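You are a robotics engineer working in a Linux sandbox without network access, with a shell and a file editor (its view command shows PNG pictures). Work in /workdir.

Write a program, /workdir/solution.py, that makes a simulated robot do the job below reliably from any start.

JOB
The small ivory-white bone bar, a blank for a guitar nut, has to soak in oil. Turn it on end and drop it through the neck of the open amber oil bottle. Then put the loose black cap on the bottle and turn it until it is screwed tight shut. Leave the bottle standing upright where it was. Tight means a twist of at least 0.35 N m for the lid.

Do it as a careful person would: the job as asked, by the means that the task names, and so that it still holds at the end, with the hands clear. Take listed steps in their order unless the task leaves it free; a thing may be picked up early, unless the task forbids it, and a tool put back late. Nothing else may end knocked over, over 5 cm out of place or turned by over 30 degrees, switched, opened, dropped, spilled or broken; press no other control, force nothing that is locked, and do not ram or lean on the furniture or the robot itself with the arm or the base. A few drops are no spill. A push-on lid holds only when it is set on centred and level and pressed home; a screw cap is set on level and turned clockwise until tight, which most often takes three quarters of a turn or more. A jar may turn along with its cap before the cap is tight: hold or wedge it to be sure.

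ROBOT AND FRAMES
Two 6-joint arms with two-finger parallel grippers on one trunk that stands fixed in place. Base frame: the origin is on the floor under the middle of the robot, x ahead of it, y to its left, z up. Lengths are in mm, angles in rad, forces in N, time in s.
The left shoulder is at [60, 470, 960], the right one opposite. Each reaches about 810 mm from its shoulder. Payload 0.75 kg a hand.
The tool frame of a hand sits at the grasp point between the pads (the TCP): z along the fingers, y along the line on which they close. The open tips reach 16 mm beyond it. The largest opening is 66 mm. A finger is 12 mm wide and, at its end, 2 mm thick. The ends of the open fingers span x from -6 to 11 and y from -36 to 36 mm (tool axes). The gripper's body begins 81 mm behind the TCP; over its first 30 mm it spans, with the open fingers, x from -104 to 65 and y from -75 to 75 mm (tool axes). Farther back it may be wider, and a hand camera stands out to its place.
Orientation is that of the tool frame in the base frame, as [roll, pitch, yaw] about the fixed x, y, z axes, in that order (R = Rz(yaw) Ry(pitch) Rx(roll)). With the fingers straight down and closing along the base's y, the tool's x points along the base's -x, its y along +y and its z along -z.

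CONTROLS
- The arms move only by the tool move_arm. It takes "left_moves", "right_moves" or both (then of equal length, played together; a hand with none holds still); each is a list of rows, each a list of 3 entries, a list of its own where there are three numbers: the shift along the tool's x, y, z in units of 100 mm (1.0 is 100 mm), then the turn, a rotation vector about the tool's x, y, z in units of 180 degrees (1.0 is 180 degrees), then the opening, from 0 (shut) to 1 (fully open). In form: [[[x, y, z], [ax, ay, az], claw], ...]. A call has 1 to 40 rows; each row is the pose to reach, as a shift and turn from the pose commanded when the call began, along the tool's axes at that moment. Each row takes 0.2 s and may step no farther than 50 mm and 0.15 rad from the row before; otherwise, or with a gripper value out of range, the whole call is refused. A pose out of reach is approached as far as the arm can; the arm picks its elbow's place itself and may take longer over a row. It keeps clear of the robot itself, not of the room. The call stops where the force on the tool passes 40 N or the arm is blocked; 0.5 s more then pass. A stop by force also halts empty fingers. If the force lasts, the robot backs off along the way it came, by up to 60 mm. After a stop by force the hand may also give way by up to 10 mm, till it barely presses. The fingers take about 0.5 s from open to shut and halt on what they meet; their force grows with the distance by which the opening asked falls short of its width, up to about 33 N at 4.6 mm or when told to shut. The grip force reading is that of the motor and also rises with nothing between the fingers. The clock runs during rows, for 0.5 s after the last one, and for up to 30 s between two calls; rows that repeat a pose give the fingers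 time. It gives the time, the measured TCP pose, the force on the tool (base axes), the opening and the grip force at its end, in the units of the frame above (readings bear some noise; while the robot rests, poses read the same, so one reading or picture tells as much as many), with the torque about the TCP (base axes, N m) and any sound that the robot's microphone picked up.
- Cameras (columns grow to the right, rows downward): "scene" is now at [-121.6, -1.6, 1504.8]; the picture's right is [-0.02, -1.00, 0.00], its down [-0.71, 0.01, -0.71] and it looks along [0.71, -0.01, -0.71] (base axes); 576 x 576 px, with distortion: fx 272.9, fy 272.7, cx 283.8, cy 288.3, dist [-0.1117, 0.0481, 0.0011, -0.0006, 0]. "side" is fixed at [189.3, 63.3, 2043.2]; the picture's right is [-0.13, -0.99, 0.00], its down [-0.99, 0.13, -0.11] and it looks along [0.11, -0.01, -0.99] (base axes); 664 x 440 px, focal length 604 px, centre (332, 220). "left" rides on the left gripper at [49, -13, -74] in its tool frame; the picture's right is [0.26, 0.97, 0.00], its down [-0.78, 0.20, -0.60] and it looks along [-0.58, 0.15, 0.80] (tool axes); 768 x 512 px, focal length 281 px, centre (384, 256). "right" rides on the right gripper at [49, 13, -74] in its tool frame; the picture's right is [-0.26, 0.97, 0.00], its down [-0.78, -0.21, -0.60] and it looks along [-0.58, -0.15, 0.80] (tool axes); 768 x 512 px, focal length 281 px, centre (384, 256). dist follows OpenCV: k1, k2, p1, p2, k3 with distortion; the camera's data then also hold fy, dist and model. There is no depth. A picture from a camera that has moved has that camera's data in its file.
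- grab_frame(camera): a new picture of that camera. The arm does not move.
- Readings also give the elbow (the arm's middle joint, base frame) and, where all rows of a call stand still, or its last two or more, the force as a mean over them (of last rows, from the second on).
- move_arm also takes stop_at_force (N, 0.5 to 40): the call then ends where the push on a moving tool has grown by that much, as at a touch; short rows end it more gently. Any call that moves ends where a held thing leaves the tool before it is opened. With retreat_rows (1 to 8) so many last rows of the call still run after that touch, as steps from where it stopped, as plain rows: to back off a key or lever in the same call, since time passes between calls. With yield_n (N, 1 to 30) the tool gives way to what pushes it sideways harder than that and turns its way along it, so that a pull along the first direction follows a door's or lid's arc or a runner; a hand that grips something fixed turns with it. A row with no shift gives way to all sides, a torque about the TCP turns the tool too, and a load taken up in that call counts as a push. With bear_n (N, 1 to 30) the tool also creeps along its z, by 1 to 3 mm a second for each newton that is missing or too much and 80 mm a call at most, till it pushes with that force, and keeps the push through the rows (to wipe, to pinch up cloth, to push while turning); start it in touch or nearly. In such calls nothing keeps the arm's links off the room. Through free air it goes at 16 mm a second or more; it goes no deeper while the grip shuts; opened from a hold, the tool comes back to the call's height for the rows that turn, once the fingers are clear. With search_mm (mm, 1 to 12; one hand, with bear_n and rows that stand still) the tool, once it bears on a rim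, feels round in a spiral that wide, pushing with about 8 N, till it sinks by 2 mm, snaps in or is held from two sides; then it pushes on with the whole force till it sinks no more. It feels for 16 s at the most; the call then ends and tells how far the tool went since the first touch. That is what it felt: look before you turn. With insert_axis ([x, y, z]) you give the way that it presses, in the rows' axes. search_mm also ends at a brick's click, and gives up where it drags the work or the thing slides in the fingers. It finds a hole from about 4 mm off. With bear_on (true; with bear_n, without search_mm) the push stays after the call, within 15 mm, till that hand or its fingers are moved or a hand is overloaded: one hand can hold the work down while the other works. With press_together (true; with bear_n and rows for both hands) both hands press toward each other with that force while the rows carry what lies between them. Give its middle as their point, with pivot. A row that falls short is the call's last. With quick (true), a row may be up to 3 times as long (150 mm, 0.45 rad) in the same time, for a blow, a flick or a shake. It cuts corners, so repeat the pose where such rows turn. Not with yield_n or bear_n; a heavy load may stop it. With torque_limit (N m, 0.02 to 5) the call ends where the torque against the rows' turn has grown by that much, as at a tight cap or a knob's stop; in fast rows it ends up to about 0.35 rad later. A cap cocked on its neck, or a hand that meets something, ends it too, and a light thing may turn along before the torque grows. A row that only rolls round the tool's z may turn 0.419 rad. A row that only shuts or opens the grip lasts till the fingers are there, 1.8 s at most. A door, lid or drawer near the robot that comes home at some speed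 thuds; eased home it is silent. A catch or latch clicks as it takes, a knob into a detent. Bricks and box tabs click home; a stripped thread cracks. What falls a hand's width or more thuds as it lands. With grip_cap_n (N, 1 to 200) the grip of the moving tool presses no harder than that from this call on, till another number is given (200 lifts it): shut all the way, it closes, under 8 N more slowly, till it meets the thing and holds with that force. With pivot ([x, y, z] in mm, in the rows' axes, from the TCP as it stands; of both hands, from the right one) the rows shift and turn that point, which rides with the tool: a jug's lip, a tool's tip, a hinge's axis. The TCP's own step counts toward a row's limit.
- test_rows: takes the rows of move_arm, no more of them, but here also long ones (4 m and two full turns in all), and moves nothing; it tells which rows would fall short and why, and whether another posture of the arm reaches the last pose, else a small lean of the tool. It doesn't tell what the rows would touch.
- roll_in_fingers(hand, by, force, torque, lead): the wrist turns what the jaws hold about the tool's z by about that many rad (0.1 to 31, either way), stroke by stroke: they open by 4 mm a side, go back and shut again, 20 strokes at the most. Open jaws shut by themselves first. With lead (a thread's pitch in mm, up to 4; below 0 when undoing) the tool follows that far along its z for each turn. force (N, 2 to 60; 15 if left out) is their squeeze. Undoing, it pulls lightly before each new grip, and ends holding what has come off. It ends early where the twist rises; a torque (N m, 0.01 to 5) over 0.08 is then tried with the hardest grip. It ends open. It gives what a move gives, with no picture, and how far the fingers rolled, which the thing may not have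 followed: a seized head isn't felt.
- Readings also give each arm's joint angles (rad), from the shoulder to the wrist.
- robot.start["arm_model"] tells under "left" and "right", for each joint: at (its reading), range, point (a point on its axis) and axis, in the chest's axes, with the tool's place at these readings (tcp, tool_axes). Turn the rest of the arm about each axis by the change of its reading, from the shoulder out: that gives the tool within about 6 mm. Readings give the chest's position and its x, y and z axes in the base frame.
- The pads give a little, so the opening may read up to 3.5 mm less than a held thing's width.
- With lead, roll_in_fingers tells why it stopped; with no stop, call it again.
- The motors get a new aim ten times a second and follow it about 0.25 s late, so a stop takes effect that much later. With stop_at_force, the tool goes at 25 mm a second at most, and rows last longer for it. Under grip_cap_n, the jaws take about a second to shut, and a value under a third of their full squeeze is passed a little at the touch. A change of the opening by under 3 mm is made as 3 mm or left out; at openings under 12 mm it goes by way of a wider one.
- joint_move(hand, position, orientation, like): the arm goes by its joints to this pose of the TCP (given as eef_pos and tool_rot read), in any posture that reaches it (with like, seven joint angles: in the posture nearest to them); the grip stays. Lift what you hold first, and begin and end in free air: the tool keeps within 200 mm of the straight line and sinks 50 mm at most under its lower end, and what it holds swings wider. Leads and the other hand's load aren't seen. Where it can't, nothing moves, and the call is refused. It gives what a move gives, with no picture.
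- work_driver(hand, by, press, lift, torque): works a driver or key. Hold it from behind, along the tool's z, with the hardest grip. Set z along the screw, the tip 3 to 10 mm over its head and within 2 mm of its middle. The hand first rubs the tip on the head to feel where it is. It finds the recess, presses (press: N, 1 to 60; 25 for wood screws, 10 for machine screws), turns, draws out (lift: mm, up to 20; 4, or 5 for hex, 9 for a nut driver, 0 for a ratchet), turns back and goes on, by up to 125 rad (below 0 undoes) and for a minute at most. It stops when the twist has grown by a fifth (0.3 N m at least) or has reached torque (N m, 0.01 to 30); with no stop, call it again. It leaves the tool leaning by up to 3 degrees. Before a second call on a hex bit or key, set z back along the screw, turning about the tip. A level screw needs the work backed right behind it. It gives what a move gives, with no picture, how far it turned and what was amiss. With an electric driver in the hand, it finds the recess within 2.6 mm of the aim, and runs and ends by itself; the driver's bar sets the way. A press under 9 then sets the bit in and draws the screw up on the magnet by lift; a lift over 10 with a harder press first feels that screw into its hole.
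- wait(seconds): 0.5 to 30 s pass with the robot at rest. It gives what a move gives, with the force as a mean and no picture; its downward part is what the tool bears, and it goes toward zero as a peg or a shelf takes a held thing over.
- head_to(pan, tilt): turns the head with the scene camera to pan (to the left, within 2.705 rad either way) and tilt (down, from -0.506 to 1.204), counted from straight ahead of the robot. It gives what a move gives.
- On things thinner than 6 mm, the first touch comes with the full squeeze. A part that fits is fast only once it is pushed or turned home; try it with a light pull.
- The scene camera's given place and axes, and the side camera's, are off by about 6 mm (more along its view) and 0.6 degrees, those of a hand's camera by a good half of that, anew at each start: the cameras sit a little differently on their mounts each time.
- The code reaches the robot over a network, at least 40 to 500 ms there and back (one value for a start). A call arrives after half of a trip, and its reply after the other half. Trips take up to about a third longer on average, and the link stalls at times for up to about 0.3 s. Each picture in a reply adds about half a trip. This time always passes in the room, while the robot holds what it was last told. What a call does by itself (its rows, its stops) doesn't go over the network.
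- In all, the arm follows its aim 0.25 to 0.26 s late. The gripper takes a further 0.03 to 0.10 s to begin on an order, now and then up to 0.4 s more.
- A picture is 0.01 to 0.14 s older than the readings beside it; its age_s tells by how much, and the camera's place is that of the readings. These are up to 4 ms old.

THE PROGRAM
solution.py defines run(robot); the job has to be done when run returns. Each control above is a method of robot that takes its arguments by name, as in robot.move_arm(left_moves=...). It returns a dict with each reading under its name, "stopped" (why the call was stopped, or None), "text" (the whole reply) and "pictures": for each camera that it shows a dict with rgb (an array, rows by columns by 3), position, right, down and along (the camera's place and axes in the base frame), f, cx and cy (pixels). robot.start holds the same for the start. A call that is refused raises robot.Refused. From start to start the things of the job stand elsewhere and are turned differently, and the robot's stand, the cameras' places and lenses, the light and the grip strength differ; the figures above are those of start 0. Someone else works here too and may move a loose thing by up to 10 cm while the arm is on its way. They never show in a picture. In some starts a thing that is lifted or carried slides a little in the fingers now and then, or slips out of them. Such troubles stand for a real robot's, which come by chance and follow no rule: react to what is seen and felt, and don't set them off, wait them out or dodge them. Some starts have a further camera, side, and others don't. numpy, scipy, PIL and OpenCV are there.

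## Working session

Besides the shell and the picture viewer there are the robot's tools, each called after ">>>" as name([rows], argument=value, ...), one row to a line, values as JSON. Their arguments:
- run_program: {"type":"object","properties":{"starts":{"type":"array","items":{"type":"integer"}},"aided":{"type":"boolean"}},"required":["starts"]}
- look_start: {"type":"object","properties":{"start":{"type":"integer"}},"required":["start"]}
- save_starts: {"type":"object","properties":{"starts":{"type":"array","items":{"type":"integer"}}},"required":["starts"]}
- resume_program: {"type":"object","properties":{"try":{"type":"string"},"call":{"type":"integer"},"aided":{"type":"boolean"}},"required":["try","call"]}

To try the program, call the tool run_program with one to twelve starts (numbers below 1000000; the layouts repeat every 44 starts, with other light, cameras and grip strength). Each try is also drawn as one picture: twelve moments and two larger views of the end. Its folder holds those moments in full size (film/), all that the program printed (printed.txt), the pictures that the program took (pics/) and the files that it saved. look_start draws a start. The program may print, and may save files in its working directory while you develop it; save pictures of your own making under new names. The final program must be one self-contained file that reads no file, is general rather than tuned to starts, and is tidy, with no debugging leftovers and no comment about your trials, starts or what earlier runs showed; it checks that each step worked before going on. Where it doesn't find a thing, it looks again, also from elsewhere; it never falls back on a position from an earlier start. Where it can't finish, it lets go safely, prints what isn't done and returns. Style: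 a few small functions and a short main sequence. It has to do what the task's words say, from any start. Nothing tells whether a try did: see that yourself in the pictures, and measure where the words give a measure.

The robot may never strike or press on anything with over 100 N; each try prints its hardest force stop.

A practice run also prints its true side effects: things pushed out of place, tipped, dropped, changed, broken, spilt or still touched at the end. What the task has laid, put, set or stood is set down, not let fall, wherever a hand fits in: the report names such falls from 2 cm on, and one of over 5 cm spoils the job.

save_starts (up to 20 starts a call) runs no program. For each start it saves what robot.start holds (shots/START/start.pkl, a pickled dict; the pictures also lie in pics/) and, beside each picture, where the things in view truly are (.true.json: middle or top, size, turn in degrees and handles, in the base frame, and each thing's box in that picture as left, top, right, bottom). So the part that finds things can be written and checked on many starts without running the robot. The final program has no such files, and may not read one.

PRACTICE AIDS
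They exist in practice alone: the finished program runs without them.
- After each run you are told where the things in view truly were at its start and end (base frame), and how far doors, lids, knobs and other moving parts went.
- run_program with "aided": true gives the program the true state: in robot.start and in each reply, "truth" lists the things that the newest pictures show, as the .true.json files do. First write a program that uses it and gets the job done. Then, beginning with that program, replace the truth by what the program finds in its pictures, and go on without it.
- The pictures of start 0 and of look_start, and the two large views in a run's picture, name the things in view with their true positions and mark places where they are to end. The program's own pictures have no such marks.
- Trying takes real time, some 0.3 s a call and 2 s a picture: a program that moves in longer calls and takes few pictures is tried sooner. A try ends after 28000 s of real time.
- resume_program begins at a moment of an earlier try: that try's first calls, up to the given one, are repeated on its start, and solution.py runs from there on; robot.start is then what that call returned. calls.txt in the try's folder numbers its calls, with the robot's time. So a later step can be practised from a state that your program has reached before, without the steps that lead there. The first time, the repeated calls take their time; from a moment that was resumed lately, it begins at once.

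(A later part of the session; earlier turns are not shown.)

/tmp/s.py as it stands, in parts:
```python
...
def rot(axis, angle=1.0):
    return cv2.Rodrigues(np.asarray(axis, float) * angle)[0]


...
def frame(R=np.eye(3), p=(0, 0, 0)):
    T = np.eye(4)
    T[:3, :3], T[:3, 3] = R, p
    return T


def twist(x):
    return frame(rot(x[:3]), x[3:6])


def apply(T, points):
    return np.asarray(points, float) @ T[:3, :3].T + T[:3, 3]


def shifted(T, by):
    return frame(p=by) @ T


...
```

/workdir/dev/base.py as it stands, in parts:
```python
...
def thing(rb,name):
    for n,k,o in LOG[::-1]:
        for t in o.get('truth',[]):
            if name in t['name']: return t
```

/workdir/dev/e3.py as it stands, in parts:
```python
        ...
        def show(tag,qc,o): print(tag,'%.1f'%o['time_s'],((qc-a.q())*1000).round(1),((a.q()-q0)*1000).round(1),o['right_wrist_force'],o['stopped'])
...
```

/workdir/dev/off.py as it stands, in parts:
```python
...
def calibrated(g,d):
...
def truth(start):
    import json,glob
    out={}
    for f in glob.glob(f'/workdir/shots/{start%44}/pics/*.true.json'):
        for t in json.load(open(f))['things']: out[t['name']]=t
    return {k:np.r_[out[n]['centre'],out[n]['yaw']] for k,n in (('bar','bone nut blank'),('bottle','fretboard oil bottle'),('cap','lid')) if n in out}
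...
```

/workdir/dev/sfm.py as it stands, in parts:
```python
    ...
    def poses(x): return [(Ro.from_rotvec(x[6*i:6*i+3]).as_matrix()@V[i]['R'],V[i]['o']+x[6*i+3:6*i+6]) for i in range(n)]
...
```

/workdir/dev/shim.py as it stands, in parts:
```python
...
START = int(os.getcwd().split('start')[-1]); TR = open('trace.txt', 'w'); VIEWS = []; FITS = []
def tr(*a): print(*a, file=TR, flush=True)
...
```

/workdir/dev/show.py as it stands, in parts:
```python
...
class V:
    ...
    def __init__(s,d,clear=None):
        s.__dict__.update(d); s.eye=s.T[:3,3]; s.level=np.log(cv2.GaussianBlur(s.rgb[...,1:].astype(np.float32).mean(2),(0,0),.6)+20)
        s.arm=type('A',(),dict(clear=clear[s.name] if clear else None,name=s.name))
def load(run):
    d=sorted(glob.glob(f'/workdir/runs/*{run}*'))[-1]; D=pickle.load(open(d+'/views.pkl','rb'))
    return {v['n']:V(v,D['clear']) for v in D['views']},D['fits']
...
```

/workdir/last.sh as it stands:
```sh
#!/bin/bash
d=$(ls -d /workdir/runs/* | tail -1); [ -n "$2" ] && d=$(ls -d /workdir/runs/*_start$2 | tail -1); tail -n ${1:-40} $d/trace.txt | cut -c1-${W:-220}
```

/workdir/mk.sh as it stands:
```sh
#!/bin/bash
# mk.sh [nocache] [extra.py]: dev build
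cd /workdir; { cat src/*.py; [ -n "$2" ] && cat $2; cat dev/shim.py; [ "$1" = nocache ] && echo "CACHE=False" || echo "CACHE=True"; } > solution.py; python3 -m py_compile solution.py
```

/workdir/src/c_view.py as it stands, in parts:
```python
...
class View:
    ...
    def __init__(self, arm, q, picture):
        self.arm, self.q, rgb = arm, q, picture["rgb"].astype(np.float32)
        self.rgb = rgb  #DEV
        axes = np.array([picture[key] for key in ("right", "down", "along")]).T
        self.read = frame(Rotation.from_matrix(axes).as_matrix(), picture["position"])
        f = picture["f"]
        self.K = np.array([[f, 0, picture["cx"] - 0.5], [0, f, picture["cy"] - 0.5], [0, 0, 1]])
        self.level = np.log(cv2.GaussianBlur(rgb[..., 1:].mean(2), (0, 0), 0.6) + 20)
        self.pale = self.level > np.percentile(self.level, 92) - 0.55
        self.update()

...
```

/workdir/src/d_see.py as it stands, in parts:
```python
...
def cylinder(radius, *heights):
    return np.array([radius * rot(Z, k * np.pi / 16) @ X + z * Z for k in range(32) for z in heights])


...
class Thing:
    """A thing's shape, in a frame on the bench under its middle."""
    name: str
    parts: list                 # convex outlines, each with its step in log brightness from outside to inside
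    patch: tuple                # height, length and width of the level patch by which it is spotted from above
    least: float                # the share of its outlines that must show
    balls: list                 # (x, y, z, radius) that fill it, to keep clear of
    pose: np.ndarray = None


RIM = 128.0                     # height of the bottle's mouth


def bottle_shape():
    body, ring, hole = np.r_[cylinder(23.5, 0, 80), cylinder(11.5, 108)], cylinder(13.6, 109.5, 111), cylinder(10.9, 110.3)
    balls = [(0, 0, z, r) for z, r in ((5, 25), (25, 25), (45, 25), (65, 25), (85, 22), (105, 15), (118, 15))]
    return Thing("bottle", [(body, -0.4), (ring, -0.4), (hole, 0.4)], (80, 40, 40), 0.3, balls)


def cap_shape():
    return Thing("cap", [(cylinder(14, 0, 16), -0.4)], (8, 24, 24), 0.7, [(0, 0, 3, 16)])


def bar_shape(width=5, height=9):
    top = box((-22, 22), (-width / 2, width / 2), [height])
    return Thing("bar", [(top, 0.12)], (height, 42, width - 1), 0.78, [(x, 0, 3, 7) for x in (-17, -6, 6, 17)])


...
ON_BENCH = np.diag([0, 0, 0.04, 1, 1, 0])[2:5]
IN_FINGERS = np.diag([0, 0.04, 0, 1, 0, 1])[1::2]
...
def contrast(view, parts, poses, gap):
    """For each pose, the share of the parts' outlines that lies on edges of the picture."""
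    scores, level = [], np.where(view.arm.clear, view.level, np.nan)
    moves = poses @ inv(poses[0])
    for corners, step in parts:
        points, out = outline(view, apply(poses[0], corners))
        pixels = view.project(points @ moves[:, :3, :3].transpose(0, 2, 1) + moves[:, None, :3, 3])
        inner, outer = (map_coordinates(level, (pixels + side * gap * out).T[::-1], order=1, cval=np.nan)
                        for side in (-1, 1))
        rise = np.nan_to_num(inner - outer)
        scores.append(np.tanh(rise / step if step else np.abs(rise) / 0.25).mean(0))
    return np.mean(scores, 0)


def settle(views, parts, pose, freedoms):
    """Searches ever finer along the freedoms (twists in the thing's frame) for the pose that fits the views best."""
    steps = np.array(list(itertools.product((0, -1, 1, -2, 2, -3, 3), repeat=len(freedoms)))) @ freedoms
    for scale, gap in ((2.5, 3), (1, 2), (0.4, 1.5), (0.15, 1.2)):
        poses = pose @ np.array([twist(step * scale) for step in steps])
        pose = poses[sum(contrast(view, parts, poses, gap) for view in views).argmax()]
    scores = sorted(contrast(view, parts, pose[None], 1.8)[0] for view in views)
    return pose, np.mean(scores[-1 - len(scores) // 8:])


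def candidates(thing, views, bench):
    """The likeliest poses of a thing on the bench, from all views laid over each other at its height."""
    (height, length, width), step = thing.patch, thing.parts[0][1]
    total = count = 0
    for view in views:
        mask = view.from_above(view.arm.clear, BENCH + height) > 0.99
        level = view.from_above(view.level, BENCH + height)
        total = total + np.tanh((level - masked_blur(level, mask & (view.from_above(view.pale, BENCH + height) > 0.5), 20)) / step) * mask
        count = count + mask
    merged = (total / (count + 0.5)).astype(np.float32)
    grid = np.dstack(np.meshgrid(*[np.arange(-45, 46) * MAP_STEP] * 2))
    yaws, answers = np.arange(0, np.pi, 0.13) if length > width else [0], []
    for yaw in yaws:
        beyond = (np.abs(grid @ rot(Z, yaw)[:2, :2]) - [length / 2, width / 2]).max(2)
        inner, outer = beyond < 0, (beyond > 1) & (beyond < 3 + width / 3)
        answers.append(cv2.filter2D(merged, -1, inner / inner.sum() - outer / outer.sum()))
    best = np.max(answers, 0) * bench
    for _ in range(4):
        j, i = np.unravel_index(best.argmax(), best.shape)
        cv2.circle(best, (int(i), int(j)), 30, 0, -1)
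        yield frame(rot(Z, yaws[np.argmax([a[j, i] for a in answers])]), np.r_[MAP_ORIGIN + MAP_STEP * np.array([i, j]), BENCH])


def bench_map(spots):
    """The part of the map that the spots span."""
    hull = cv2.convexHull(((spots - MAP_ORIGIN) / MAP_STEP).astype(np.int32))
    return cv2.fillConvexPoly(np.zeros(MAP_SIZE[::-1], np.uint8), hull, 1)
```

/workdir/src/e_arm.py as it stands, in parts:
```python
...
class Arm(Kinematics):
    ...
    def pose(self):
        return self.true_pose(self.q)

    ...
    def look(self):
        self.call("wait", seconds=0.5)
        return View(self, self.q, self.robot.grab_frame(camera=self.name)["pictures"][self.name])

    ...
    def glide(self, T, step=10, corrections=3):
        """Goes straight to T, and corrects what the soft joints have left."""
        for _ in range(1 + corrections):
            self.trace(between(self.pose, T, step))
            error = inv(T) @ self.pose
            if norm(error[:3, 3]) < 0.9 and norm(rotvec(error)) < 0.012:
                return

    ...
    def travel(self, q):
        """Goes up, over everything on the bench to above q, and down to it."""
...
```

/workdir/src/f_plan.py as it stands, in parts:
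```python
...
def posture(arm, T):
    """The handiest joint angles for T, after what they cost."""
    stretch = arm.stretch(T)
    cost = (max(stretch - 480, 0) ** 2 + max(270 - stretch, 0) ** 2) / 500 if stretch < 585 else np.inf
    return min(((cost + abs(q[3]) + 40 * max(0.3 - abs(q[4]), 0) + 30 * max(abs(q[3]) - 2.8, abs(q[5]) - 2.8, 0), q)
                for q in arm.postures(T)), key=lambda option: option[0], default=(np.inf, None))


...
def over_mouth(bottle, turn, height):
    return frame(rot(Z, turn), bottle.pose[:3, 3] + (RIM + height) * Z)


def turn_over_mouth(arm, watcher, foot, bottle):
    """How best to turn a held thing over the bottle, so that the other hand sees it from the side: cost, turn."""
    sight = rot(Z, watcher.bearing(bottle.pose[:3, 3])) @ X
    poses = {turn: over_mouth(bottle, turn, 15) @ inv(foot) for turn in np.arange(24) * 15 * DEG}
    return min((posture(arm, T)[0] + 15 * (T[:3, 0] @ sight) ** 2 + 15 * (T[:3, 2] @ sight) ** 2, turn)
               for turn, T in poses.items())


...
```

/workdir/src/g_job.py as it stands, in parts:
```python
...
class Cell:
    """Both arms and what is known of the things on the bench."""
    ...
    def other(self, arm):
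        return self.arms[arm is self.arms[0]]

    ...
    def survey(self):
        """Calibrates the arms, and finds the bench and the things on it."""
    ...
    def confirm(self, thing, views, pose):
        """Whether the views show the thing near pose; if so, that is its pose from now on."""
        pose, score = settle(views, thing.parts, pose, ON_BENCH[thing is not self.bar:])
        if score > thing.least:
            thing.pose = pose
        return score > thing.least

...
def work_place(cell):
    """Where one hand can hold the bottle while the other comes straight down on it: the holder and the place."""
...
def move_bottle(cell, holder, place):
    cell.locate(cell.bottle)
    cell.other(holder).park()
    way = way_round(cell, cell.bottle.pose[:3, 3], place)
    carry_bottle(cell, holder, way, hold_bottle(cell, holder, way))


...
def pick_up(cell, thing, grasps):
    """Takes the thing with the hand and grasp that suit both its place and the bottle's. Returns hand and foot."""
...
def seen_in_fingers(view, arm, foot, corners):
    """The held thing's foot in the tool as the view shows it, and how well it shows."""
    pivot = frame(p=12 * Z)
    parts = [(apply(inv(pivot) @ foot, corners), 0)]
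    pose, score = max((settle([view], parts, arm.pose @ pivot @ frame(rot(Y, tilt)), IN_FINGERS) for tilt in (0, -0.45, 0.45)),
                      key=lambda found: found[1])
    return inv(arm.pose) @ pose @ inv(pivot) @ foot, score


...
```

View /workdir/pics/m.png

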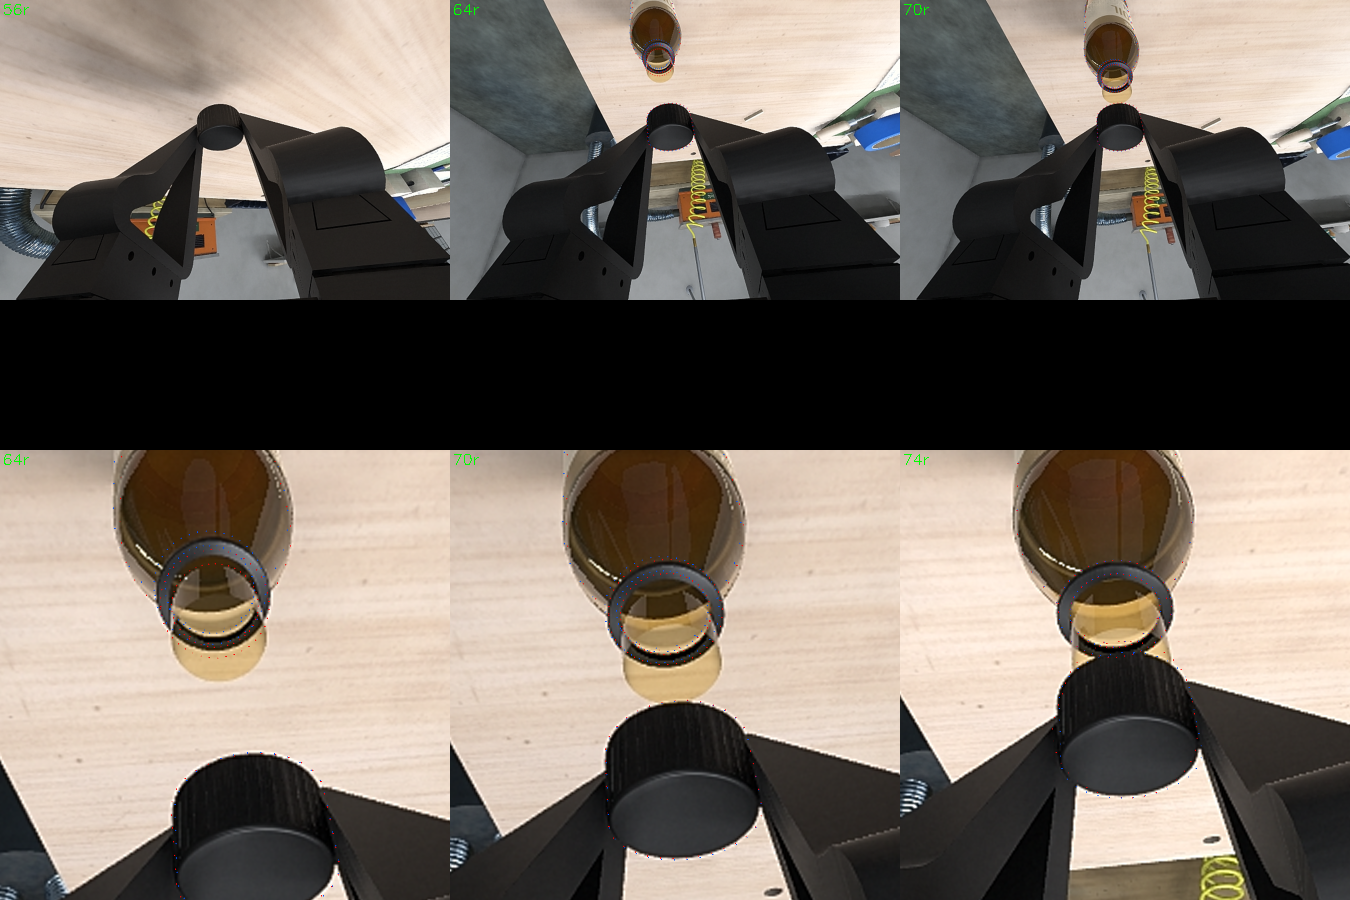

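```bash
cd /workdir; python3 - <<'E'
s=open('src/c_view.py').read()
s=s.replace("""        self.level = np.log(cv2.GaussianBlur(rgb[..., 1:].mean(2), (0, 0), 0.6) + 20)
""","""        self.colour = np.log(cv2.GaussianBlur(rgb, (0, 0), 0.6) + 20)
        self.level = self.colour[..., 1:].mean(2)
""")
open('src/c_view.py','w').write(s)
s=open('src/d_see.py').read()
s=s.replace("""    parts: list                 # convex outlines, each with its step in log brightness from outside to inside
""","""    parts: list                 # convex outlines, each with the mix of log colours that rises from outside to inside
""")
s=s.replace("""RIM = 128.0                     # height of the bottle's mouth
""","""RIM = 128.0                     # height of the bottle's mouth
BRIGHT, BLUE, WARM = np.array([[0, 0.5, 0.5], [0, 0, 1], [2, 0, -1]])
""")
s=s.replace("""    body, ring, hole = np.r_[cylinder(23.5, 0, 80), cylinder(11.5, 108)], cylinder(13.6, 109.5, 111), cylinder(10.9, 110.3)
""","""    body, neck = np.r_[cylinder(23.5, 0, 80), cylinder(11.5, 108)], cylinder(11, 110, RIM)
    ring, hole = cylinder(13.6, 109.5, 111), cylinder(10.9, 110.3)
    parts = [(body, -2.5 * BLUE), (neck, -3 * BLUE), (ring, -2 * WARM), (hole, 2 * WARM)]
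""")
s=s.replace("""[(body, -0.4), (ring, -0.4), (hole, 0.4)]""","parts")
s=s.replace("[(cylinder(14, 0, 16), -0.4)]","[(cylinder(14, 0, 16), -2.5 * BRIGHT)]").replace("[(top, 0.12)]","[(top, 8 * BRIGHT)]")
s=s.replace('''    """For each pose, the share of the parts' outlines that lies on edges of the picture."""
    scores, level = [], np.where(view.arm.clear, view.level, np.nan)
    moves = poses @ inv(poses[0])
    for corners, step in parts:
''','''    """For each pose, the share of the parts' outlines that lies on edges of the picture; without a mix, on any edge."""
    scores, moves = [], poses @ inv(poses[0])
    for corners, mix in parts:
        level = np.where(view.arm.clear, view.level if mix is None else view.colour @ mix, np.nan)
''')
s=s.replace("np.tanh(rise / step if step else np.abs(rise) / 0.25)","np.tanh(4 * np.abs(rise) if mix is None else rise)")
s=s.replace("(height, length, width), step = thing.patch, thing.parts[0][1]","(height, length, width), gain = thing.patch, thing.parts[0][1].sum()")
s=s.replace("20)) / step) * mask","20)) * gain) * mask")
open('src/d_see.py','w').write(s)
s=open('src/g_job.py').read()
s=s.replace("corners), 0)]","corners), None)]")
open('src/g_job.py','w').write(s)
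s=open('dev/show.py').read()
s=s.replace("s.level=np.log(cv2.GaussianBlur(s.rgb[...,1:].astype(np.float32).mean(2),(0,0),.6)+20)","s.colour=np.log(cv2.GaussianBlur(s.rgb.astype(np.float32),(0,0),.6)+20); s.level=s.colour[...,1:].mean(2)")
open('dev/show.py','w').write(s)
E
cat > t6.py <<'E'
import sys; sys.path.insert(0,'dev')
from show import *
b=bottle_shape()
for run,items in (('012_start12',[(7,(559.5,155.4)),(17,(559.5,155.4)),(66,(303,-153)),(70,(303,-153)),(119,(303,-153)),(125,(303,-153))]),('014_start12',[(7,(559.5,155.4)),(17,(559.5,155.4)),(40,(301,-150)),(56,(301,-150)),(64,(301,-150)),(70,(301,-150)),(74,(301,-150))])):
    views,fits=load(run); print(list(views))
    for n,p in items:
        if n not in views: n=min(views,key=lambda k:abs(k-n))
        v=views[n]; P,sc=settle([v],b.parts,frame(p=np.r_[p,900]),ON_BENCH[1:])
        print(n,v.name,P[:2,3],'%.2f'%sc,[round(contrast(v,[q],P[None],1.8)[0],2) for q in b.parts],[settle([v],[q],P,ON_BENCH[1:]*.3)[0][:2,3]-P[:2,3] for q in b.parts])
E
python3 t6.py | sed 's/np.float64//g; s/array//g'; cat t3.py
```

```text
[7, 17, 38, 47, 66, 70, 75, 78, 92, 101, 119, 125, 132, 135, 138, 141, 144, 147, 149]
7 left [559.5 155.2] 0.63 [(0.43), (0.46), (0.88), (0.74)] [([-0.9,  1. ]), ([ 0. , -0.6]), ([-0.1,  0.3]), ([ 0.6, -0.5])]
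17 left [555.5 156.2] 0.56 [(0.16), (0.51), (0.89), (0.69)] [([ 1.9, -1.2]), ([ 2.4, -1.1]), ([-0.1, -0. ]), ([-0.2,  0.2])]
66 right [ 303.3 -153.8] 0.56 [(0.47), (-0.03), (0.87), (0.9)] [([3.6, 3.1]), ([-3. , -2.9]), ([0.2, 0.2]), ([1.6, 0.9])]
70 right [ 304.2 -153.3] 0.58 [(0.45), (0.12), (0.85), (0.9)] [([3.5, 2.7]), ([-0.3,  1.3]), ([-0.4, -0.3]), ([0.7, 0.4])]
119 left [ 305.  -153.6] 0.53 [(0.39), (0.25), (0.61), (0.86)] [([ 0.3, -3.6]), ([-0.5, -0.9]), ([-0. ,  0.3]), ([-0.2, -0.2])]
125 left [ 305.2 -153.6] 0.48 [(0.4), (0.02), (0.63), (0.87)] [([ 0.1, -3.6]), ([-0.3,  0.9]), ([0.1, 0.2]), ([-0.1, -0.4])]
[7, 17, 40, 49, 56, 64, 70, 74, 80, 87, 96, 103, 112, 121, 128, 137, 146, 155, 164, 172, 181]
7 left [559.4 155.2] 0.63 [(0.42), (0.46), (0.87), (0.75)] [([-0.9,  1. ]), ([-0.1, -0.5]), ([-0.1,  0.4]), ([ 0.6, -0.4])]
17 left [555.4 156.2] 0.57 [(0.14), (0.55), (0.89), (0.69)] [([ 2.4, -1.5]), ([ 2.3, -1.2]), ([-0.1, -0. ]), ([-0.3,  0.2])]
40 right [ 299.9 -146.9] 0.08 [(0.3), (0.0), (0.0), (0.0)] [([-0.1, -0. ]), ([0., 0.]), ([0., 0.]), ([0., 0.])]
56 right [ 301. -150.] 0.00 [(0.0), (0.0), (0.0), (0.0)] [([0., 0.]), ([0., 0.]), ([0., 0.]), ([0., 0.])]
64 right [ 302.4 -150.2] 0.60 [(0.21), (0.64), (0.87), (0.67)] [([2.7, 0.1]), ([ 0.3, -0.1]), ([-0.3, -0. ]), ([ 0.5, -0.5])]
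70 right [ 301.6 -150.4] 0.52 [(0.25), (0.33), (0.92), (0.6)] [([-0.9, -0.3]), ([1.1, 0.5]), ([0.2, 0.1]), ([ 1. , -0.1])]
74 right [ 302.2 -150.4] 0.51 [(0.18), (0.28), (0.71), (0.87)] [([-1.9, -0.3]), ([0.9, 1. ]), ([-0.7, -0.2]), ([ 0.4, -0.1])]
import sys; sys.path.insert(0,'dev')
from off import *
import cv2
g=load_src('a','b','c','d'); globals().update({k:v for k,v in g.items() if k[0]!='_'})
for s in sys.argv[1:]:
    s=int(s); arms,V,L=calibrated(g,f'runs/007_start{s}'); B=bench_map(calibrated.spots); T=truth(s)
    for th in (bottle_thing(),cap_thing(),bar_thing()):
        t=time.time(); out=[]
        for P in candidates(th,V,B):
            P1,sc=settle(V,th.parts,P,ON_BENCH[th.name!='bar':]); out.append(f'{P1[:2,3]} d{norm(P1[:2,3]-P[:2,3]):.0f} {sc:.2f}')
        print(s,th.name,T.get(th.name,np.zeros(2))[:2],*out,'%.0fs'%(time.time()-t))
    im=np.dstack([B*60]*3); 
    for p in ((calibrated.spots-MAP_ORIGIN)/MAP_STEP).astype(int): cv2.circle(im,tuple(p.tolist()),3,(255,255,255),-1)
    cv2.imwrite(f'pics/b{s}.png',cv2.resize(im.transpose(1,0,2)[::-1,::-1],None,fx=.3,fy=.3,interpolation=cv2.INTER_AREA))
```

```bash
cd /workdir; cat > t6.py <<'E'
import sys; sys.path.insert(0,'dev')
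from show import *
import off
b=bottle_shape(); F=np.eye(6)[3:]
def go(vs,p):
    P=frame(p=np.r_[p,900])
    for k in range(2): P,sc=settle(vs,b.parts[2:],P,F*.5)
    return P[:3,3],round(sc,2)
views,_=load('012_start12'); print(go([views[n] for n in (7,17)],(559.5,155.4)),go([views[n] for n in (66,70,119,125)],(304,-153.5)))
views,_=load('014_start12'); print(go([views[n] for n in (7,17)],(559.5,155.4)),go([views[n] for n in (64,70,74)],(301,-150.5)))
for s in (0,12,20,24):
    arms,V,L=calibrated(g,f'runs/007_start{s}'); B=bench_map(calibrated.spots); T=truth(s)
    C=list(candidates(b,V,B)); P,sc=settle(V,b.parts,C[0],ON_BENCH[1:])
    c=cap_shape(); Pc=max((settle(V,c.parts,Q,ON_BENCH[1:]) for Q in candidates(c,V,B)),key=lambda o:o[1])[0]
    print(s,'cand',C[0][:2,3]-P[:2,3],'all parts',P[:2,3]-T['bottle'][:2],'cap',Pc[:2,3]-T['cap'][:2] if 'cap' in T else '','ring',go(V,P[:2,3])[0]-np.r_[T['bottle'][:2],900],[go([v for v in V if v.arm is a],P[:2,3])[0]-np.r_[T['bottle'][:2],900] for a in arms.values()])
    print('   ',[round(settle(V,b.parts[2:],Q,ON_BENCH[1:])[1],2) for Q in C],np.sort([contrast(v,b.parts[2:],P[None],1.8)[0] for v in V])[::-1][:12]*100)
E
python3 t6.py | sed 's/np.float64//g; s/array//g'
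```

```text
(([558.5, 155.4, 901.5]), (0.82)) (([ 304.6, -153.7,  899.8]), (0.87))
(([558.3, 155.5, 901.5]), (0.82)) (([ 303. , -150.3,  898.7]), (0.78))
0 cand [ 0.5 -1. ] all parts [0.5 0.4] cap  ring [0.5 0.3 0.2] [([ 0.5,  0.4, -0.1]), ([ 0.6,  0.8, -0.1])]
    [(0.9), (0.04), (0.07), (0.04)] [94.8 90.5 84.1 79.2 67.5 63.6 57.3 24.3 12.9 10.1  2.5  2.3]
12 cand [-2.6 -1.2] all parts [-7.1  1.6] cap [-7.4  1.2] ring [-8.   1.2  0.9] [([-8. ,  1.1,  0.9]), ([-7.8,  1.8,  0.6])]
    [(0.88), (0.05), (0.09), (0.12)] [92.9 89.5 83.1 79.  66.8 61.4 57.3 49.  44.8 43.  38.8 15.7]
20 cand [-0.8  0.8] all parts [ 2.4 -1.6] cap [ 2.1 -1.3] ring [ 2.2 -1.6  0.6] [([ 1.9, -1. ,  0.9]), ([ 2.2, -1.6,  0.9])]
    [(0.82), (0.02), (0.04), (0.03)] [84.9 82.9 76.2 73.7 70.4 70.3 64.  63.1 57.3 26.5 23.5  9.6]
24 cand [-5.2 -1.7] all parts [8.5 3.5] cap [7.6 2. ] ring [7.9 3.3 0.5] [([7.9, 3.2, 0.4]), ([ 8.7,  3.9, -0. ])]
    [(0.84), (0.08), (0.06), (0.08)] [91.7 83.9 73.  72.9 66.4 61.9 40.6 29.4  7.8  7.1  5.8  3.4]
```

```bash
cd /workdir; python3 - <<'E'
s=open('src/d_see.py').read()
s=s.replace("""    body, neck = np.r_[cylinder(23.5, 0, 80), cylinder(11.5, 108)], cylinder(11, 110, RIM)
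    ring, hole = cylinder(13.6, 109.5, 111), cylinder(10.9, 110.3)
    parts = [(body, -2.5 * BLUE), (neck, -3 * BLUE), (ring, -2 * WARM), (hole, 2 * WARM)]
""","""    parts = [(cylinder(13.6, 110, 111.5), -2 * WARM), (cylinder(10.9, 110.8), 2 * WARM)]      # the black ring on its neck
""").replace("BRIGHT, BLUE, WARM = np.array([[0, 0.5, 0.5], [0, 0, 1], [2, 0, -1]])","BRIGHT, WARM = np.array([[0, 0.5, 0.5], [2, 0, -1]])").replace("(80, 40, 40), 0.3,","(80, 40, 40), 0.5,")
s=s.replace("""    steps = np.array(list(itertools.product((0, -1, 1, -2, 2, -3, 3), repeat=len(freedoms)))) @ freedoms
    for scale, gap in ((2.5, 3), (1, 2), (0.4, 1.5), (0.15, 1.2)):
        poses = pose @ np.array([twist(step * scale) for step in steps])
""","""    for reach, scale, gap in ((5, 1.7, 2.5), (2, 1, 2), (3, 0.4, 1.5), (2, 0.15, 1.2)):
        steps = itertools.product(sorted(range(-reach, reach + 1), key=abs), repeat=len(freedoms))
        poses = pose @ np.array([twist(step @ freedoms * scale) for step in steps])
""")
open('src/d_see.py','w').write(s)
E
cat > x1.py <<'E'

def run(robot):
    cell = Cell(robot)
    cell.survey()
    holder, place = work_place(cell)
    move_bottle(cell, holder, place)
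    arm, foot = pick_up(cell, cell.cap, cap_grasps)
    arm.look()
    bottle = cell.bottle
    turn = turn_over_mouth(arm, cell.other(arm), foot, bottle)[1]
    arm.travel(posture(arm, over_mouth(bottle, turn, 50) @ inv(foot))[1])
    for d in [5, -5, 4, -4, 3, -3, 2, -2, 1, -1, 0]:
        arm.glide(over_mouth(bottle, turn, 20) @ inv(foot))
        v = arm.look()
        cell.confirm(bottle, [v], bottle.pose)
        pivot = frame(p=12 * Z)
        settle([v], [(apply(inv(pivot) @ foot, cylinder(14, 0, 16)), -2.5 * BRIGHT)], arm.pose @ pivot, IN_FINGERS[1:])
        at = over_mouth(bottle, turn, 0) @ inv(foot)
        off = d * rot(Z, turn) @ (X if START == 12 else Y)
        arm.glide(shifted(at, off + 3 * Z), 4)
        arm.look()
        arm.glide(shifted(at, off - 10 * Z), 2, corrections=0)
        tr('PECK', d, off, arm.pose[:3, 3] - at[:3, 3])
        arm.look()
        if arm.pose[2, 3] < at[2, 3] - 5: break
E
./mk.sh c x1.py
```

```text
(no output)
```

>>> run_program(starts=[12,20], aided=true)

```text
start 12: the program ran to its end; ended at 280 s after 180 calls; force stops 0; side effects: oil bottle was pushed out of place; oil bottle/cap is still touched; picture: runs/015_start12/film.png
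truly, at the start (base frame, mm): bone nut blank middle [523.0, 75.0, 904.0], turned -46.0 degrees; fretboard oil bottle middle [567.0, 154.0, 964.0], turned -129.0 degrees; fret spacing card middle [399.0, 348.0, 902.0], turned -152.0 degrees; lid middle [460.0, -70.0, 908.0], turned -90.0 degrees
truly, at the end (base frame, mm): bone nut blank middle [523.0, 75.0, 904.0], turned -46.0 degrees; fretboard oil bottle middle [319.0, -152.0, 964.0], turned -163.0 degrees; lid middle [318.0, -152.0, 1027.0], turned -113.0 degrees; mahogany offcut middle [310.0, 538.0, 933.0], turned -135.0 degrees; blue pencil middle [446.0, 457.0, 906.0], turned -162.0 degrees; fret spacing card middle [399.0, 348.0, 902.0], turned -152.0 degrees; inner handscrew handle middle [495.0, 507.0, 927.0], turned to -0.0 degrees (shut 0.0, open 360.0); blue bar clamp handle middle [241.0, -42.0, 747.0], turned to -0.0 degrees (shut 0.0, open 360.0); blue masking tape roll middle [551.0, 422.0, 971.0], turned -90.0 degrees; wooden handscrew clamp middle [533.0, 464.0, 925.0], turned -153.0 degrees; spiral notepad middle [491.0, 565.0, 905.0], turned -156.0 degrees; loose ebony fretboard middle [481.0, 652.0, 912.0], turned -177.0 degrees; blue bar clamp jaw middle [240.0, 15.0, 734.0], slid to 0.0 (shut 0.0, open 420.0); blue bar clamp pad middle [241.0, 54.0, 747.0], slid to -0.0 (shut 0.0, open 25.0); handscrew jaw middle [569.0, 426.0, 925.0], turned to -0.0 degrees (shut -12.0, open 38.0); green bench mat middle [466.0, 667.0, 901.0], turned -90.0 degrees
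truly, parts that move: inner handscrew handle turns from 0 (shut) to 360 (open) degrees: -0 at the start, -0 to -0 on the way, -0 at the end; handscrew jaw turns from -12 (shut) to 38 (open) degrees: -0 at the start, -0 to -0 on the way, -0 at the end; outer handscrew handle turns from 0 (shut) to 360 (open) degrees: -0 at the start, -0 to -0 on the way, -0 at the end; blue bar clamp pad slides from 0 (shut) to 25 (open) mm: -0 at the start, -0 to -0 on the way, -0 at the end; blue bar clamp jaw slides from 0 (shut) to 420 (open) mm: 0 at the start, 0 to 0 on the way, 0 at the end; blue bar clamp handle turns from 0 (shut) to 360 (open) degrees: -0 at the start, -0 to -0 on the way, -0 at the end

start 20: the program ran to its end; ended at 368 s after 291 calls; force stops 0; side effects: oil bottle/cap is still touched; picture: runs/015_start20/film.png
truly, at the start (base frame, mm): bone nut blank middle [596.0, -218.0, 904.0], turned 119.0 degrees; fretboard oil bottle middle [382.0, -132.0, 964.0], turned 124.0 degrees; outer handscrew handle middle [423.0, -495.0, 926.0], turned to -0.0 degrees (shut 0.0, open 360.0); blue masking tape roll middle [449.0, -572.0, 971.0], turned 90.0 degrees; handscrew jaw middle [431.0, -576.0, 925.0], turned to -0.0 degrees (shut -12.0, open 38.0); lid middle [540.0, -80.0, 908.0], turned 90.0 degrees
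truly, at the end (base frame, mm): bone nut blank middle [596.0, -218.0, 904.0], turned 119.0 degrees; fretboard oil bottle middle [314.0, -132.0, 964.0], turned 119.0 degrees; lid middle [317.0, -130.0, 1036.0], turned 81.0 degrees; outer handscrew handle middle [423.0, -495.0, 926.0], turned to -0.0 degrees (shut 0.0, open 360.0)
truly, parts that move: outer handscrew handle turns from 0 (shut) to 360 (open) degrees: -0 at the start, -0 to -0 on the way, -0 at the end; handscrew jaw turns from -12 (shut) to 38 (open) degrees: -0 at the start, -0 to -0 on the way, -0 at the end; inner handscrew handle turns from 0 (shut) to 360 (open) degrees: -0 at the start, -0 to -0 on the way, -0 at the end
```

```bash
cd /workdir; for s in 12 20; do ./last.sh 400 $s | sed -n '/pick cap/,$p' | grep -v "glide" | sed 's/blank[^t]*t0//; s/\.0//g' | cut -c1-170; done
```

```text
pick cap right cost 3.7 pitch 24
#43(3) 100s r travel [452. -72. 959.] q[0.8 0.4 1.3 0.1 0.9 0. ] err [ 0.2 -0.6 -1.2]
   truth #46  bottle [314, -155, 964] y-163 t0 lid [460, -70, 908] y-90 t0
   settle [46] parts 1 64 [452.7 -68.8 900. ] moved [-0.1  1.1  0. ] 0deg score 0.98
#50(1) 111s r grip 0 -> 26.2 30.1N
   truth #53  bottle [314, -155, 964] y-163 t0 lid [458, -72, 941] y-89 t1
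#56(3) 121s r travel [ 299. -153. 1099.] q[ 1.1 -0.1  1.6 -0.3  1.3  0.9] err [-1.3 -1.1  0.9]
   truth #62  bottle [314, -155, 964] y-163 t0 lid [307, -153, 1056] y-114 t3
   settle [62] parts 2 64 [ 307.4 -154.1  900. ] moved [ 5.9 -3.2  0. ] 0deg score 0.86
   settle [62] parts 1 64 [ 303.6 -150.9 1056.1] moved [-0.6 -0.2  0.1] 0deg score 0.72
   truth #66  bottle [314, -155, 964] y-163 t0 lid [318, -154, 1038] y-113 t3
PECK 5 [4.8 1.3 0. ] [8.3 3.1 0.5]
   truth #69  bottle [315, -154, 964] y-163 t1 lid [321, -152, 1037] y-113 t4
   truth #75  bottle [314, -155, 964] y-163 t0 lid [313, -157, 1055] y-114 t3
   settle [75] parts 2 64 [ 307.5 -153.9  900. ] moved [0.1 0.2 0. ] 0deg score 0.80
   settle [75] parts 1 64 [ 309.2 -155.1 1056.2] moved [-1.1 -0.3  0.1] 0deg score 0.73
   truth #81  bottle [314, -155, 964] y-163 t0 lid [307, -156, 1038] y-114 t3
PECK -5 [-4.8 -1.3  0. ] [-1.7  1.3 -0.3]
   truth #84  bottle [315, -154, 964] y-163 t1 lid [312, -154, 1036] y-113 t4
   truth #90  bottle [314, -154, 964] y-163 t0 lid [314, -154, 1058] y-114 t3
   settle [90] parts 2 64 [ 307.8 -153.7  900. ] moved [0.2 0.2 0. ] 0deg score 0.81
   settle [90] parts 1 64 [ 310.3 -152.2 1059. ] moved [-1.3 -0.3  0.5] 0deg score 0.71
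   truth #96  bottle [314, -154, 964] y-163 t0 lid [318, -154, 1038] y-113 t2
PECK 4 [3.9 1.  0. ] [7.6 2.8 0.8]
   truth #99  bottle [315, -154, 964] y-163 t1 lid [321, -152, 1037] y-113 t4
   truth #105  bottle [314, -154, 964] y-163 t0 lid [314, -154, 1055] y-114 t3
   settle [105] parts 2 64 [ 307.8 -153.7  900. ] moved [0. 0. 0.] 0deg score 0.83
   settle [105] parts 1 64 [ 309.9 -152.  1056.2] moved [-1.6 -0.4  0.2] 0deg score 0.73
   truth #109  bottle [314, -154, 964] y-163 t0 lid [309, -156, 1038] y-113 t3
PECK -4 [-3.9 -1.   0. ] [-1.   0.6 -0.7]
   truth #112  bottle [316, -153, 964] y-163 t2 lid [312, -154, 1035] y-113 t4
   truth #118  bottle [315, -154, 964] y-163 t0 lid [314, -154, 1056] y-114 t3
   settle [118] parts 2 64 [ 308.2 -153.6  900. ] moved [0.5 0.2 0. ] 0deg score 0.82
   settle [118] parts 1 64 [ 310.3 -152.3 1057. ] moved [-1.1 -0.3  0.5] 0deg score 0.69
   truth #124  bottle [315, -154, 964] y-163 t0 lid [317, -154, 1039] y-114 t2
PECK 3 [2.9 0.8 0. ] [5.5 3.3 0.7]
   truth #127  bottle [316, -153, 964] y-163 t1 lid [319, -151, 1037] y-113 t4
   truth #133  bottle [315, -154, 964] y-163 t0 lid [314, -153, 1057] y-114 t3
   settle [133] parts 2 64 [ 308.7 -152.8  900. ] moved [0.5 0.8 0. ] 0deg score 0.82
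   settle [133] parts 1 64 [ 311.2 -151.6 1057.3] moved [-0.2 -0.  -0.5] 0deg score 0.76
   truth #138  bottle [315, -154, 964] y-163 t0 lid [311, -155, 1039] y-114 t3
PECK -3 [-2.9 -0.8  0. ] [-0.   1.3 -0.9]
   truth #141  bottle [316, -153, 964] y-163 t1 lid [315, -153, 1035] y-113 t4
   truth #147  bottle [315, -154, 964] y-163 t0 lid [316, -154, 1056] y-114 t3
   settle [147] parts 2 64 [ 308.5 -153.1  900. ] moved [-0.1 -0.2  0. ] 0deg score 0.82
   settle [147] parts 1 64 [ 312.1 -152.1 1056.8] moved [-1.1 -0.3  0.2] 0deg score 0.72
   truth #151  bottle [315, -154, 964] y-163 t0 lid [317, -154, 1038] y-114 t2
PECK 2 [1.9 0.5 0. ] [5.2 2.9 0.8]
   truth #154  bottle [316, -152, 964] y-163 t1 lid [319, -151, 1037] y-114 t4
   truth #158  bottle [315, -153, 964] y-163 t0 lid [314, -154, 1057] y-114 t2
   settle [158] parts 2 64 [ 309.1 -152.4  900. ] moved [0.6 0.7 0. ] 0deg score 0.81
   settle [158] parts 1 64 [ 310.4 -152.1 1057.4] moved [-0.5 -0.1 -0. ] 0deg score 0.77
   truth #164  bottle [315, -153, 964] y-163 t0 lid [312, -154, 1037] y-114 t2
PECK -2 [-1.9 -0.5  0. ] [ 0.7  1.  -1.1]
   truth #167  bottle [317, -152, 964] y-163 t2 lid [316, -152, 1035] y-114 t4
   truth #173  bottle [316, -153, 964] y-163 t0 lid [315, -154, 1055] y-114 t2
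   settle [173] parts 2 64 [ 309.1 -152.4  900. ] moved [0. 0. 0.] 0deg score 0.81
   settle [173] parts 1 64 [ 311.1 -152.5 1056.3] moved [-1.1 -0.3  0.1] 0deg score 0.73
   truth #177  bottle [316, -153, 964] y-163 t0 lid [315, -153, 1038] y-113 t2
PECK 1 [1.  0.3 0. ] [ 2.6  1.4 -9.8]
   truth #180  bottle [319, -152, 964] y-163 t1 lid [318, -152, 1027] y-113 t1
pick cap right cost 5.6 pitch 40
#116(3) 206s r travel [540. -82. 960.] q[0.7 0.5 1.3 0.  0.6 0. ] err [1.7 2.1 1. ]
   truth #121  bottle [312, -134, 964] y118 t0 lid [540, -80, 908] y90 t0
   settle [121] parts 1 64 [542.  -81.8 900. ] moved [ 0.4 -0.4  0. ] 0deg score 0.96
#127(1) 218s r grip 0 -> 26.4 32.3N
   truth #130  bottle [312, -134, 964] y118 t0 lid [537, -79, 944] y90 t0
#133(3) 225s r travel [ 309. -138. 1098.] q[ 1.1 -0.2  1.8 -0.4  1.   0.7] err [-0.9  0.2  0.4]
   truth #139  bottle [312, -134, 964] y118 t0 lid [312, -134, 1056] y81 t0
   settle [139] parts 2 64 [ 314.5 -135.3  900. ] moved [0.9 0.4 0. ] 0deg score 0.96
   settle [139] parts 1 64 [ 318.5 -132.9 1057.6] moved [ 2.1  1.2 -0.3] 0deg score 0.49
   truth #145  bottle [312, -134, 964] y118 t0 lid [310, -130, 1039] y80 t0
PECK 5 [-2.5  4.3  0. ] [-0.4  6.6  0.3]
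   truth #148  bottle [313, -132, 964] y119 t1 lid [313, -127, 1037] y81 t1
   truth #154  bottle [312, -134, 964] y119 t0 lid [314, -134, 1058] y81 t0
   settle [154] parts 2 64 [ 314.9 -134.9  900. ] moved [0.4 0.4 0. ] 0deg score 0.93
   settle [154] parts 1 64 [ 319.4 -133.6 1060.1] moved [0.9 0.5 0.5] 0deg score 0.54
   truth #160  bottle [312, -134, 964] y119 t0 lid [316, -136, 1040] y81 t0
PECK -5 [ 2.5 -4.3  0. ] [ 3.5 -0.6 -0.1]
   truth #163  bottle [312, -133, 964] y119 t1 lid [317, -134, 1036] y81 t1
   truth #168  bottle [312, -133, 964] y119 t0 lid [314, -132, 1057] y81 t0
   settle [168] parts 2 64 [ 314.7 -134.7  900. ] moved [-0.1  0.2  0. ] 0deg score 0.92
   settle [168] parts 1 64 [ 320.5 -131.3 1058.5] moved [ 2.1  1.2 -0.3] 0deg score 0.52
   truth #172  bottle [312, -133, 964] y119 t0 lid [312, -129, 1038] y81 t0
PECK 4 [-2.   3.5  0. ] [ 1.4  6.2 -0. ]
   truth #175  bottle [314, -132, 964] y118 t2 lid [315, -127, 1037] y81 t1
   truth #181  bottle [312, -133, 964] y118 t0 lid [314, -132, 1059] y81 t0
   settle [181] parts 2 64 [ 315.  -134.5  900. ] moved [0.2 0.2 0. ] 0deg score 0.91
   settle [181] parts 1 64 [ 318.3 -132.5 1062.1] moved [0.1 0.1 0.9] 0deg score 0.53
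   truth #187  bottle [312, -133, 964] y118 t0 lid [316, -136, 1040] y80 t0
PECK -4 [ 2.  -3.5  0. ] [ 4.1 -0.8 -0.2]
   truth #190  bottle [313, -132, 964] y118 t1 lid [318, -133, 1036] y81 t1
   truth #196  bottle [312, -133, 964] y118 t0 lid [315, -131, 1058] y81 t0
   settle [196] parts 2 64 [ 315.1 -134.5  900. ] moved [0.1 0.  0. ] 0deg score 0.91
   settle [196] parts 1 64 [ 321.1 -130.3 1060.1] moved [ 2.1  1.2 -0.3] 0deg score 0.52
   truth #202  bottle [312, -133, 964] y118 t0 lid [312, -130, 1041] y81 t0
PECK 3 [-1.5  2.6  0. ] [2.5 5.5 0.1]
   truth #205  bottle [314, -132, 964] y118 t1 lid [316, -127, 1037] y81 t1
   truth #211  bottle [313, -133, 964] y118 t0 lid [314, -132, 1058] y80 t0
   settle [211] parts 2 64 [ 315.4 -134.5  900. ] moved [0.2 0.  0. ] 0deg score 0.92
   settle [211] parts 1 64 [ 320.6 -131.1 1060.4] moved [ 2.1  1.2 -0.3] 0deg score 0.51
   truth #217  bottle [313, -133, 964] y118 t0 lid [315, -135, 1039] y81 t1
PECK -3 [ 1.5 -2.6  0. ] [ 3.7  0.1 -0.1]
   truth #220  bottle [313, -132, 964] y119 t1 lid [318, -133, 1036] y81 t1
   truth #226  bottle [313, -133, 964] y119 t0 lid [313, -130, 1059] y81 t0
   settle [226] parts 2 64 [ 315.5 -134.2  900. ] moved [0.1 0.2 0. ] 0deg score 0.91
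   settle [226] parts 1 64 [ 319.7 -129.3 1060.5] moved [ 1.9  1.1 -0.3] 0deg score 0.56
   truth #232  bottle [313, -133, 964] y119 t0 lid [312, -132, 1037] y81 t1
PECK 2 [-1.   1.7  0. ] [0.5 5.1 0.2]
   truth #235  bottle [314, -132, 964] y119 t2 lid [315, -127, 1037] y81 t1
   truth #239  bottle [313, -133, 964] y119 t0 lid [314, -133, 1057] y80 t1
   settle [239] parts 2 64 [ 315.8 -134.2  900. ] moved [0.2 0.  0. ] 0deg score 0.92
   settle [239] parts 1 64 [ 322.4 -130.8 1058.2] moved [ 3.7  2.1 -1.1] 0deg score 0.49
   truth #245  bottle [313, -133, 964] y119 t0 lid [315, -135, 1040] y81 t1
PECK -2 [ 1.  -1.7  0. ] [ 1.7  0.5 -0.5]
   truth #248  bottle [313, -132, 964] y119 t1 lid [316, -132, 1036] y81 t1
   truth #254  bottle [313, -133, 964] y119 t0 lid [315, -132, 1057] y81 t1
   settle [254] parts 2 64 [ 316.2 -133.8  900. ] moved [0.4 0.4 0. ] 0deg score 0.93
   settle [254] parts 1 64 [ 322.7 -130.  1058.3] moved [ 3.4  2.  -0.8] 0deg score 0.56
   truth #260  bottle [313, -133, 964] y119 t0 lid [314, -131, 1038] y81 t1
PECK 1 [-0.5  0.9  0. ] [1.5 3.8 0. ]
   truth #263  bottle [314, -132, 964] y119 t1 lid [317, -128, 1037] y81 t1
   truth #269  bottle [313, -132, 964] y119 t0 lid [316, -132, 1058] y81 t0
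   settle [269] parts 2 64 [ 316.3 -133.6  900. ] moved [0.1 0.2 0. ] 0deg score 0.91
   settle [269] parts 1 64 [ 321.3 -131.4 1061. ] moved [1.2 0.7 0.6] 0deg score 0.60
   truth #275  bottle [313, -132, 964] y119 t0 lid [315, -133, 1039] y81 t1
PECK -1 [ 0.5 -0.9  0. ] [ 2.4  3.3 -0.2]
   truth #278  bottle [314, -131, 964] y119 t1 lid [317, -128, 1036] y81 t1
   truth #284  bottle [313, -132, 964] y119 t0 lid [315, -131, 1058] y80 t1
   settle [284] parts 2 64 [ 316.3 -133.7  900. ] moved [ 0.  -0.2  0. ] 0deg score 0.91
   settle [284] parts 1 64 [ 321.6 -129.8 1060.5] moved [1.9 1.1 0. ] 0deg score 0.52
   truth #288  bottle [313, -132, 964] y119 t0 lid [316, -132, 1039] y81 t1
PECK 0 [0. 0. 0.] [ 2.2  1.7 -0.3]
   truth #291  bottle [314, -132, 964] y119 t1 lid [317, -130, 1036] y81 t1
```

```bash
cd /workdir; python3 dev/show.py 015_start20 3 400 130 139 "139:30:t"; ./last.sh 400 20 | sed -n '/work\|cal med/,/truth #139/p' | sed 's/blank[^t]*t0//; s/\.0//g' | cut -c1-170 | tail -42; ./last.sh 400 12 | sed -n '/grip 0/,/travel/p' | head -12
```

```text
cal med 0.30
bottle [ 384.  -133.6  900. ]
bar [ 597.8 -219.7  900. ]
cap [541.8 -81.5 900. ]
#79(2) 137s r travel [ 308. -212. 1100.] q[ 0.8 -0.5  2.2  0.   0.6  2.7] err [-1.2 -0.1  0.9]
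   truth #81  bottle [382, -132, 964] y124 t0 lid [540, -80, 908] y90 t0
   settle [81] parts 2 64 [ 383.7 -133.7  900. ] moved [-0.3 -0.1  0. ] 0deg score 0.77
#83(2) 144s r travel [ 300. -473. 1159.] q[ 0.  -0.3  1.6  0.   1.9  0. ] err [-1.7 -0.1 -0.2]
#85(2) 151s l travel [350. -78. 975.] q[ 1.1  0.5  1.8 -0.  -0.5 -0. ] err [-3.5 -1.  -5.2]
#89(4) 154s l glide [353.5 -77.5 980.3] err [1.3 0.5 2.5] 0.3deg wd429 F[  9. -13.  -7.]
   truth #91  bottle [382, -132, 964] y124 t0 lid [540, -80, 908] y90 t0
   settle [91] parts 2 64 [ 382.6 -132.4  900. ] moved [-1.1  1.3  0. ] 0deg score 0.59
#95(4) 160s l glide [ 383.7 -133.7  968. ] err [ 0.6 -0.1  1.9] 0.2deg wd491 F[ 12. -19.  -4.]
#96(1) 163s l grip 0 -> 44.4 32.7N
#98(2) 165s l glide [ 383.7 -133.7  974. ] err [-0.1  0.8 -2. ] 0.5deg wd492 F[ 0. -2. -4.]
carry [ 0.4 -1.5  0.7] 44.4
carry [0.1 0.1 0.3] 44.4
carry [ 0.4 -0.1 -0.6] 44.4
#103(2) 178s l glide [ 315. -135.  974.] err [-0.1  0.3  0.7] 0.3deg wd463 F[ 2. -2. -9.]
#104(1) 179s l glide [ 315. -135.  967.] err [-1.4 -0.7  4.2] 0.3deg wd463 F[-1. -1.  5.]
#105(1) 181s l grip 66 -> 66 0N
#106(1) 183s l glide [289.2 -76.7 983.2] err [0.4 0.2 1.2] 0.3deg wd401 F[  6. -16.  -5.]
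#108(2) 190s l travel [ 302.  468. 1157.] q[ 0.  -0.3  1.6  0.   1.9  0. ] err [ 0.8 -1.3 -1.2]
#111(3) 197s r travel [ 445. -158. 1117.] q[ 0.7 -0.1  1.8  0.   0.4  2.7] err [-0.5  0.5 -0.5]
   truth #113  bottle [312, -134, 964] y118 t0 lid [540, -80, 908] y90 t0
   settle [113] parts 1 64 [541.6 -81.4 900. ] moved [-0.2  0.1  0. ] 0deg score 0.98
pick cap right cost 5.6 pitch 40
#116(3) 206s r travel [540. -82. 960.] q[0.7 0.5 1.3 0.  0.6 0. ] err [1.7 2.1 1. ]
#119(3) 208s r glide [538.2 -84.1 959.1] err [-0.2 -0.3  0. ] 0.1deg wd509 F[19. 15.  1.]
   truth #121  bottle [312, -134, 964] y118 t0 lid [540, -80, 908] y90 t0
   settle [121] parts 1 64 [542.  -81.8 900. ] moved [ 0.4 -0.4  0. ] 0deg score 0.96
#123(2) 212s r glide [538.6 -84.5 929.1] err [-1.6 -1.1 -3.8] 0.7deg wd501 F[-16. -11.  -1.]
#126(3) 214s r glide [538.6 -84.5 919.1] err [-1.4  1.  -0.8] 0.4deg wd499 F[ 1.  1. -6.]
#127(1) 218s r grip 0 -> 26.4 32.3N
#128(1) 219s r glide [538.2 -84.1 959.1] err [-2.9  0.3 -4.9] 0.6deg wd509 F[ -3.   0. -10.]
   truth #130  bottle [312, -134, 964] y118 t0 lid [537, -79, 944] y90 t0
#133(3) 225s r travel [ 309. -138. 1098.] q[ 1.1 -0.2  1.8 -0.4  1.   0.7] err [-0.9  0.2  0.4]
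#137(4) 229s r glide [ 309.9 -137.9 1067.6] err [-0.2 -0.2 -1.3] 0.3deg wd399 F[-1. -1. -9.]
   truth #139  bottle [312, -134, 964] y118 t0 lid [312, -134, 1056] y81 t0
#22(1) 48s l grip 0 -> 44.2 31.0N
#24(2) 50s l glide [559.3 155.6 974. ] err [ 0.1  0.1 -3. ] 0.5deg wd397 F[10. -8. -5.]
carry [1.7 0.1 4.4] 44.6
carry [-0.6  2.4  4.3] 44.6
carry [ 3.  -0.1  4.7] 44.6
#29(2) 65s l glide [ 300. -150.  974.] err [ 1.7 -1.2  4.5] 1.0deg wd472 F[ 4. -2. 11.]
#30(1) 67s l glide [ 300. -150.  967.] err [ 1.5 -1.  11.5] 1.6deg wd471 F[ 6. -8. 14.]
#31(1) 69s l grip 66.0 -> 49.6 0.3N
#32(1) 72s l glide [277.7 -91.3 989.4] err [ -7.8  -0.1 -23.4] 1.4deg wd410 F[  6. -16.  -7.]
#36(4) 82s l travel [ 290.  475. 1158.] q[ 0.  -0.3  1.6  0.   1.9  0. ] err [-1.3  2.1  0.3]
#50(1) 111s r grip 0 -> 26.2 30.1N
#51(1) 113s r glide [451.5 -71.3 960.1] err [-2.6 -0.6 -8.4] 0.6deg wd511 F[ 2.  0. -9.]
```

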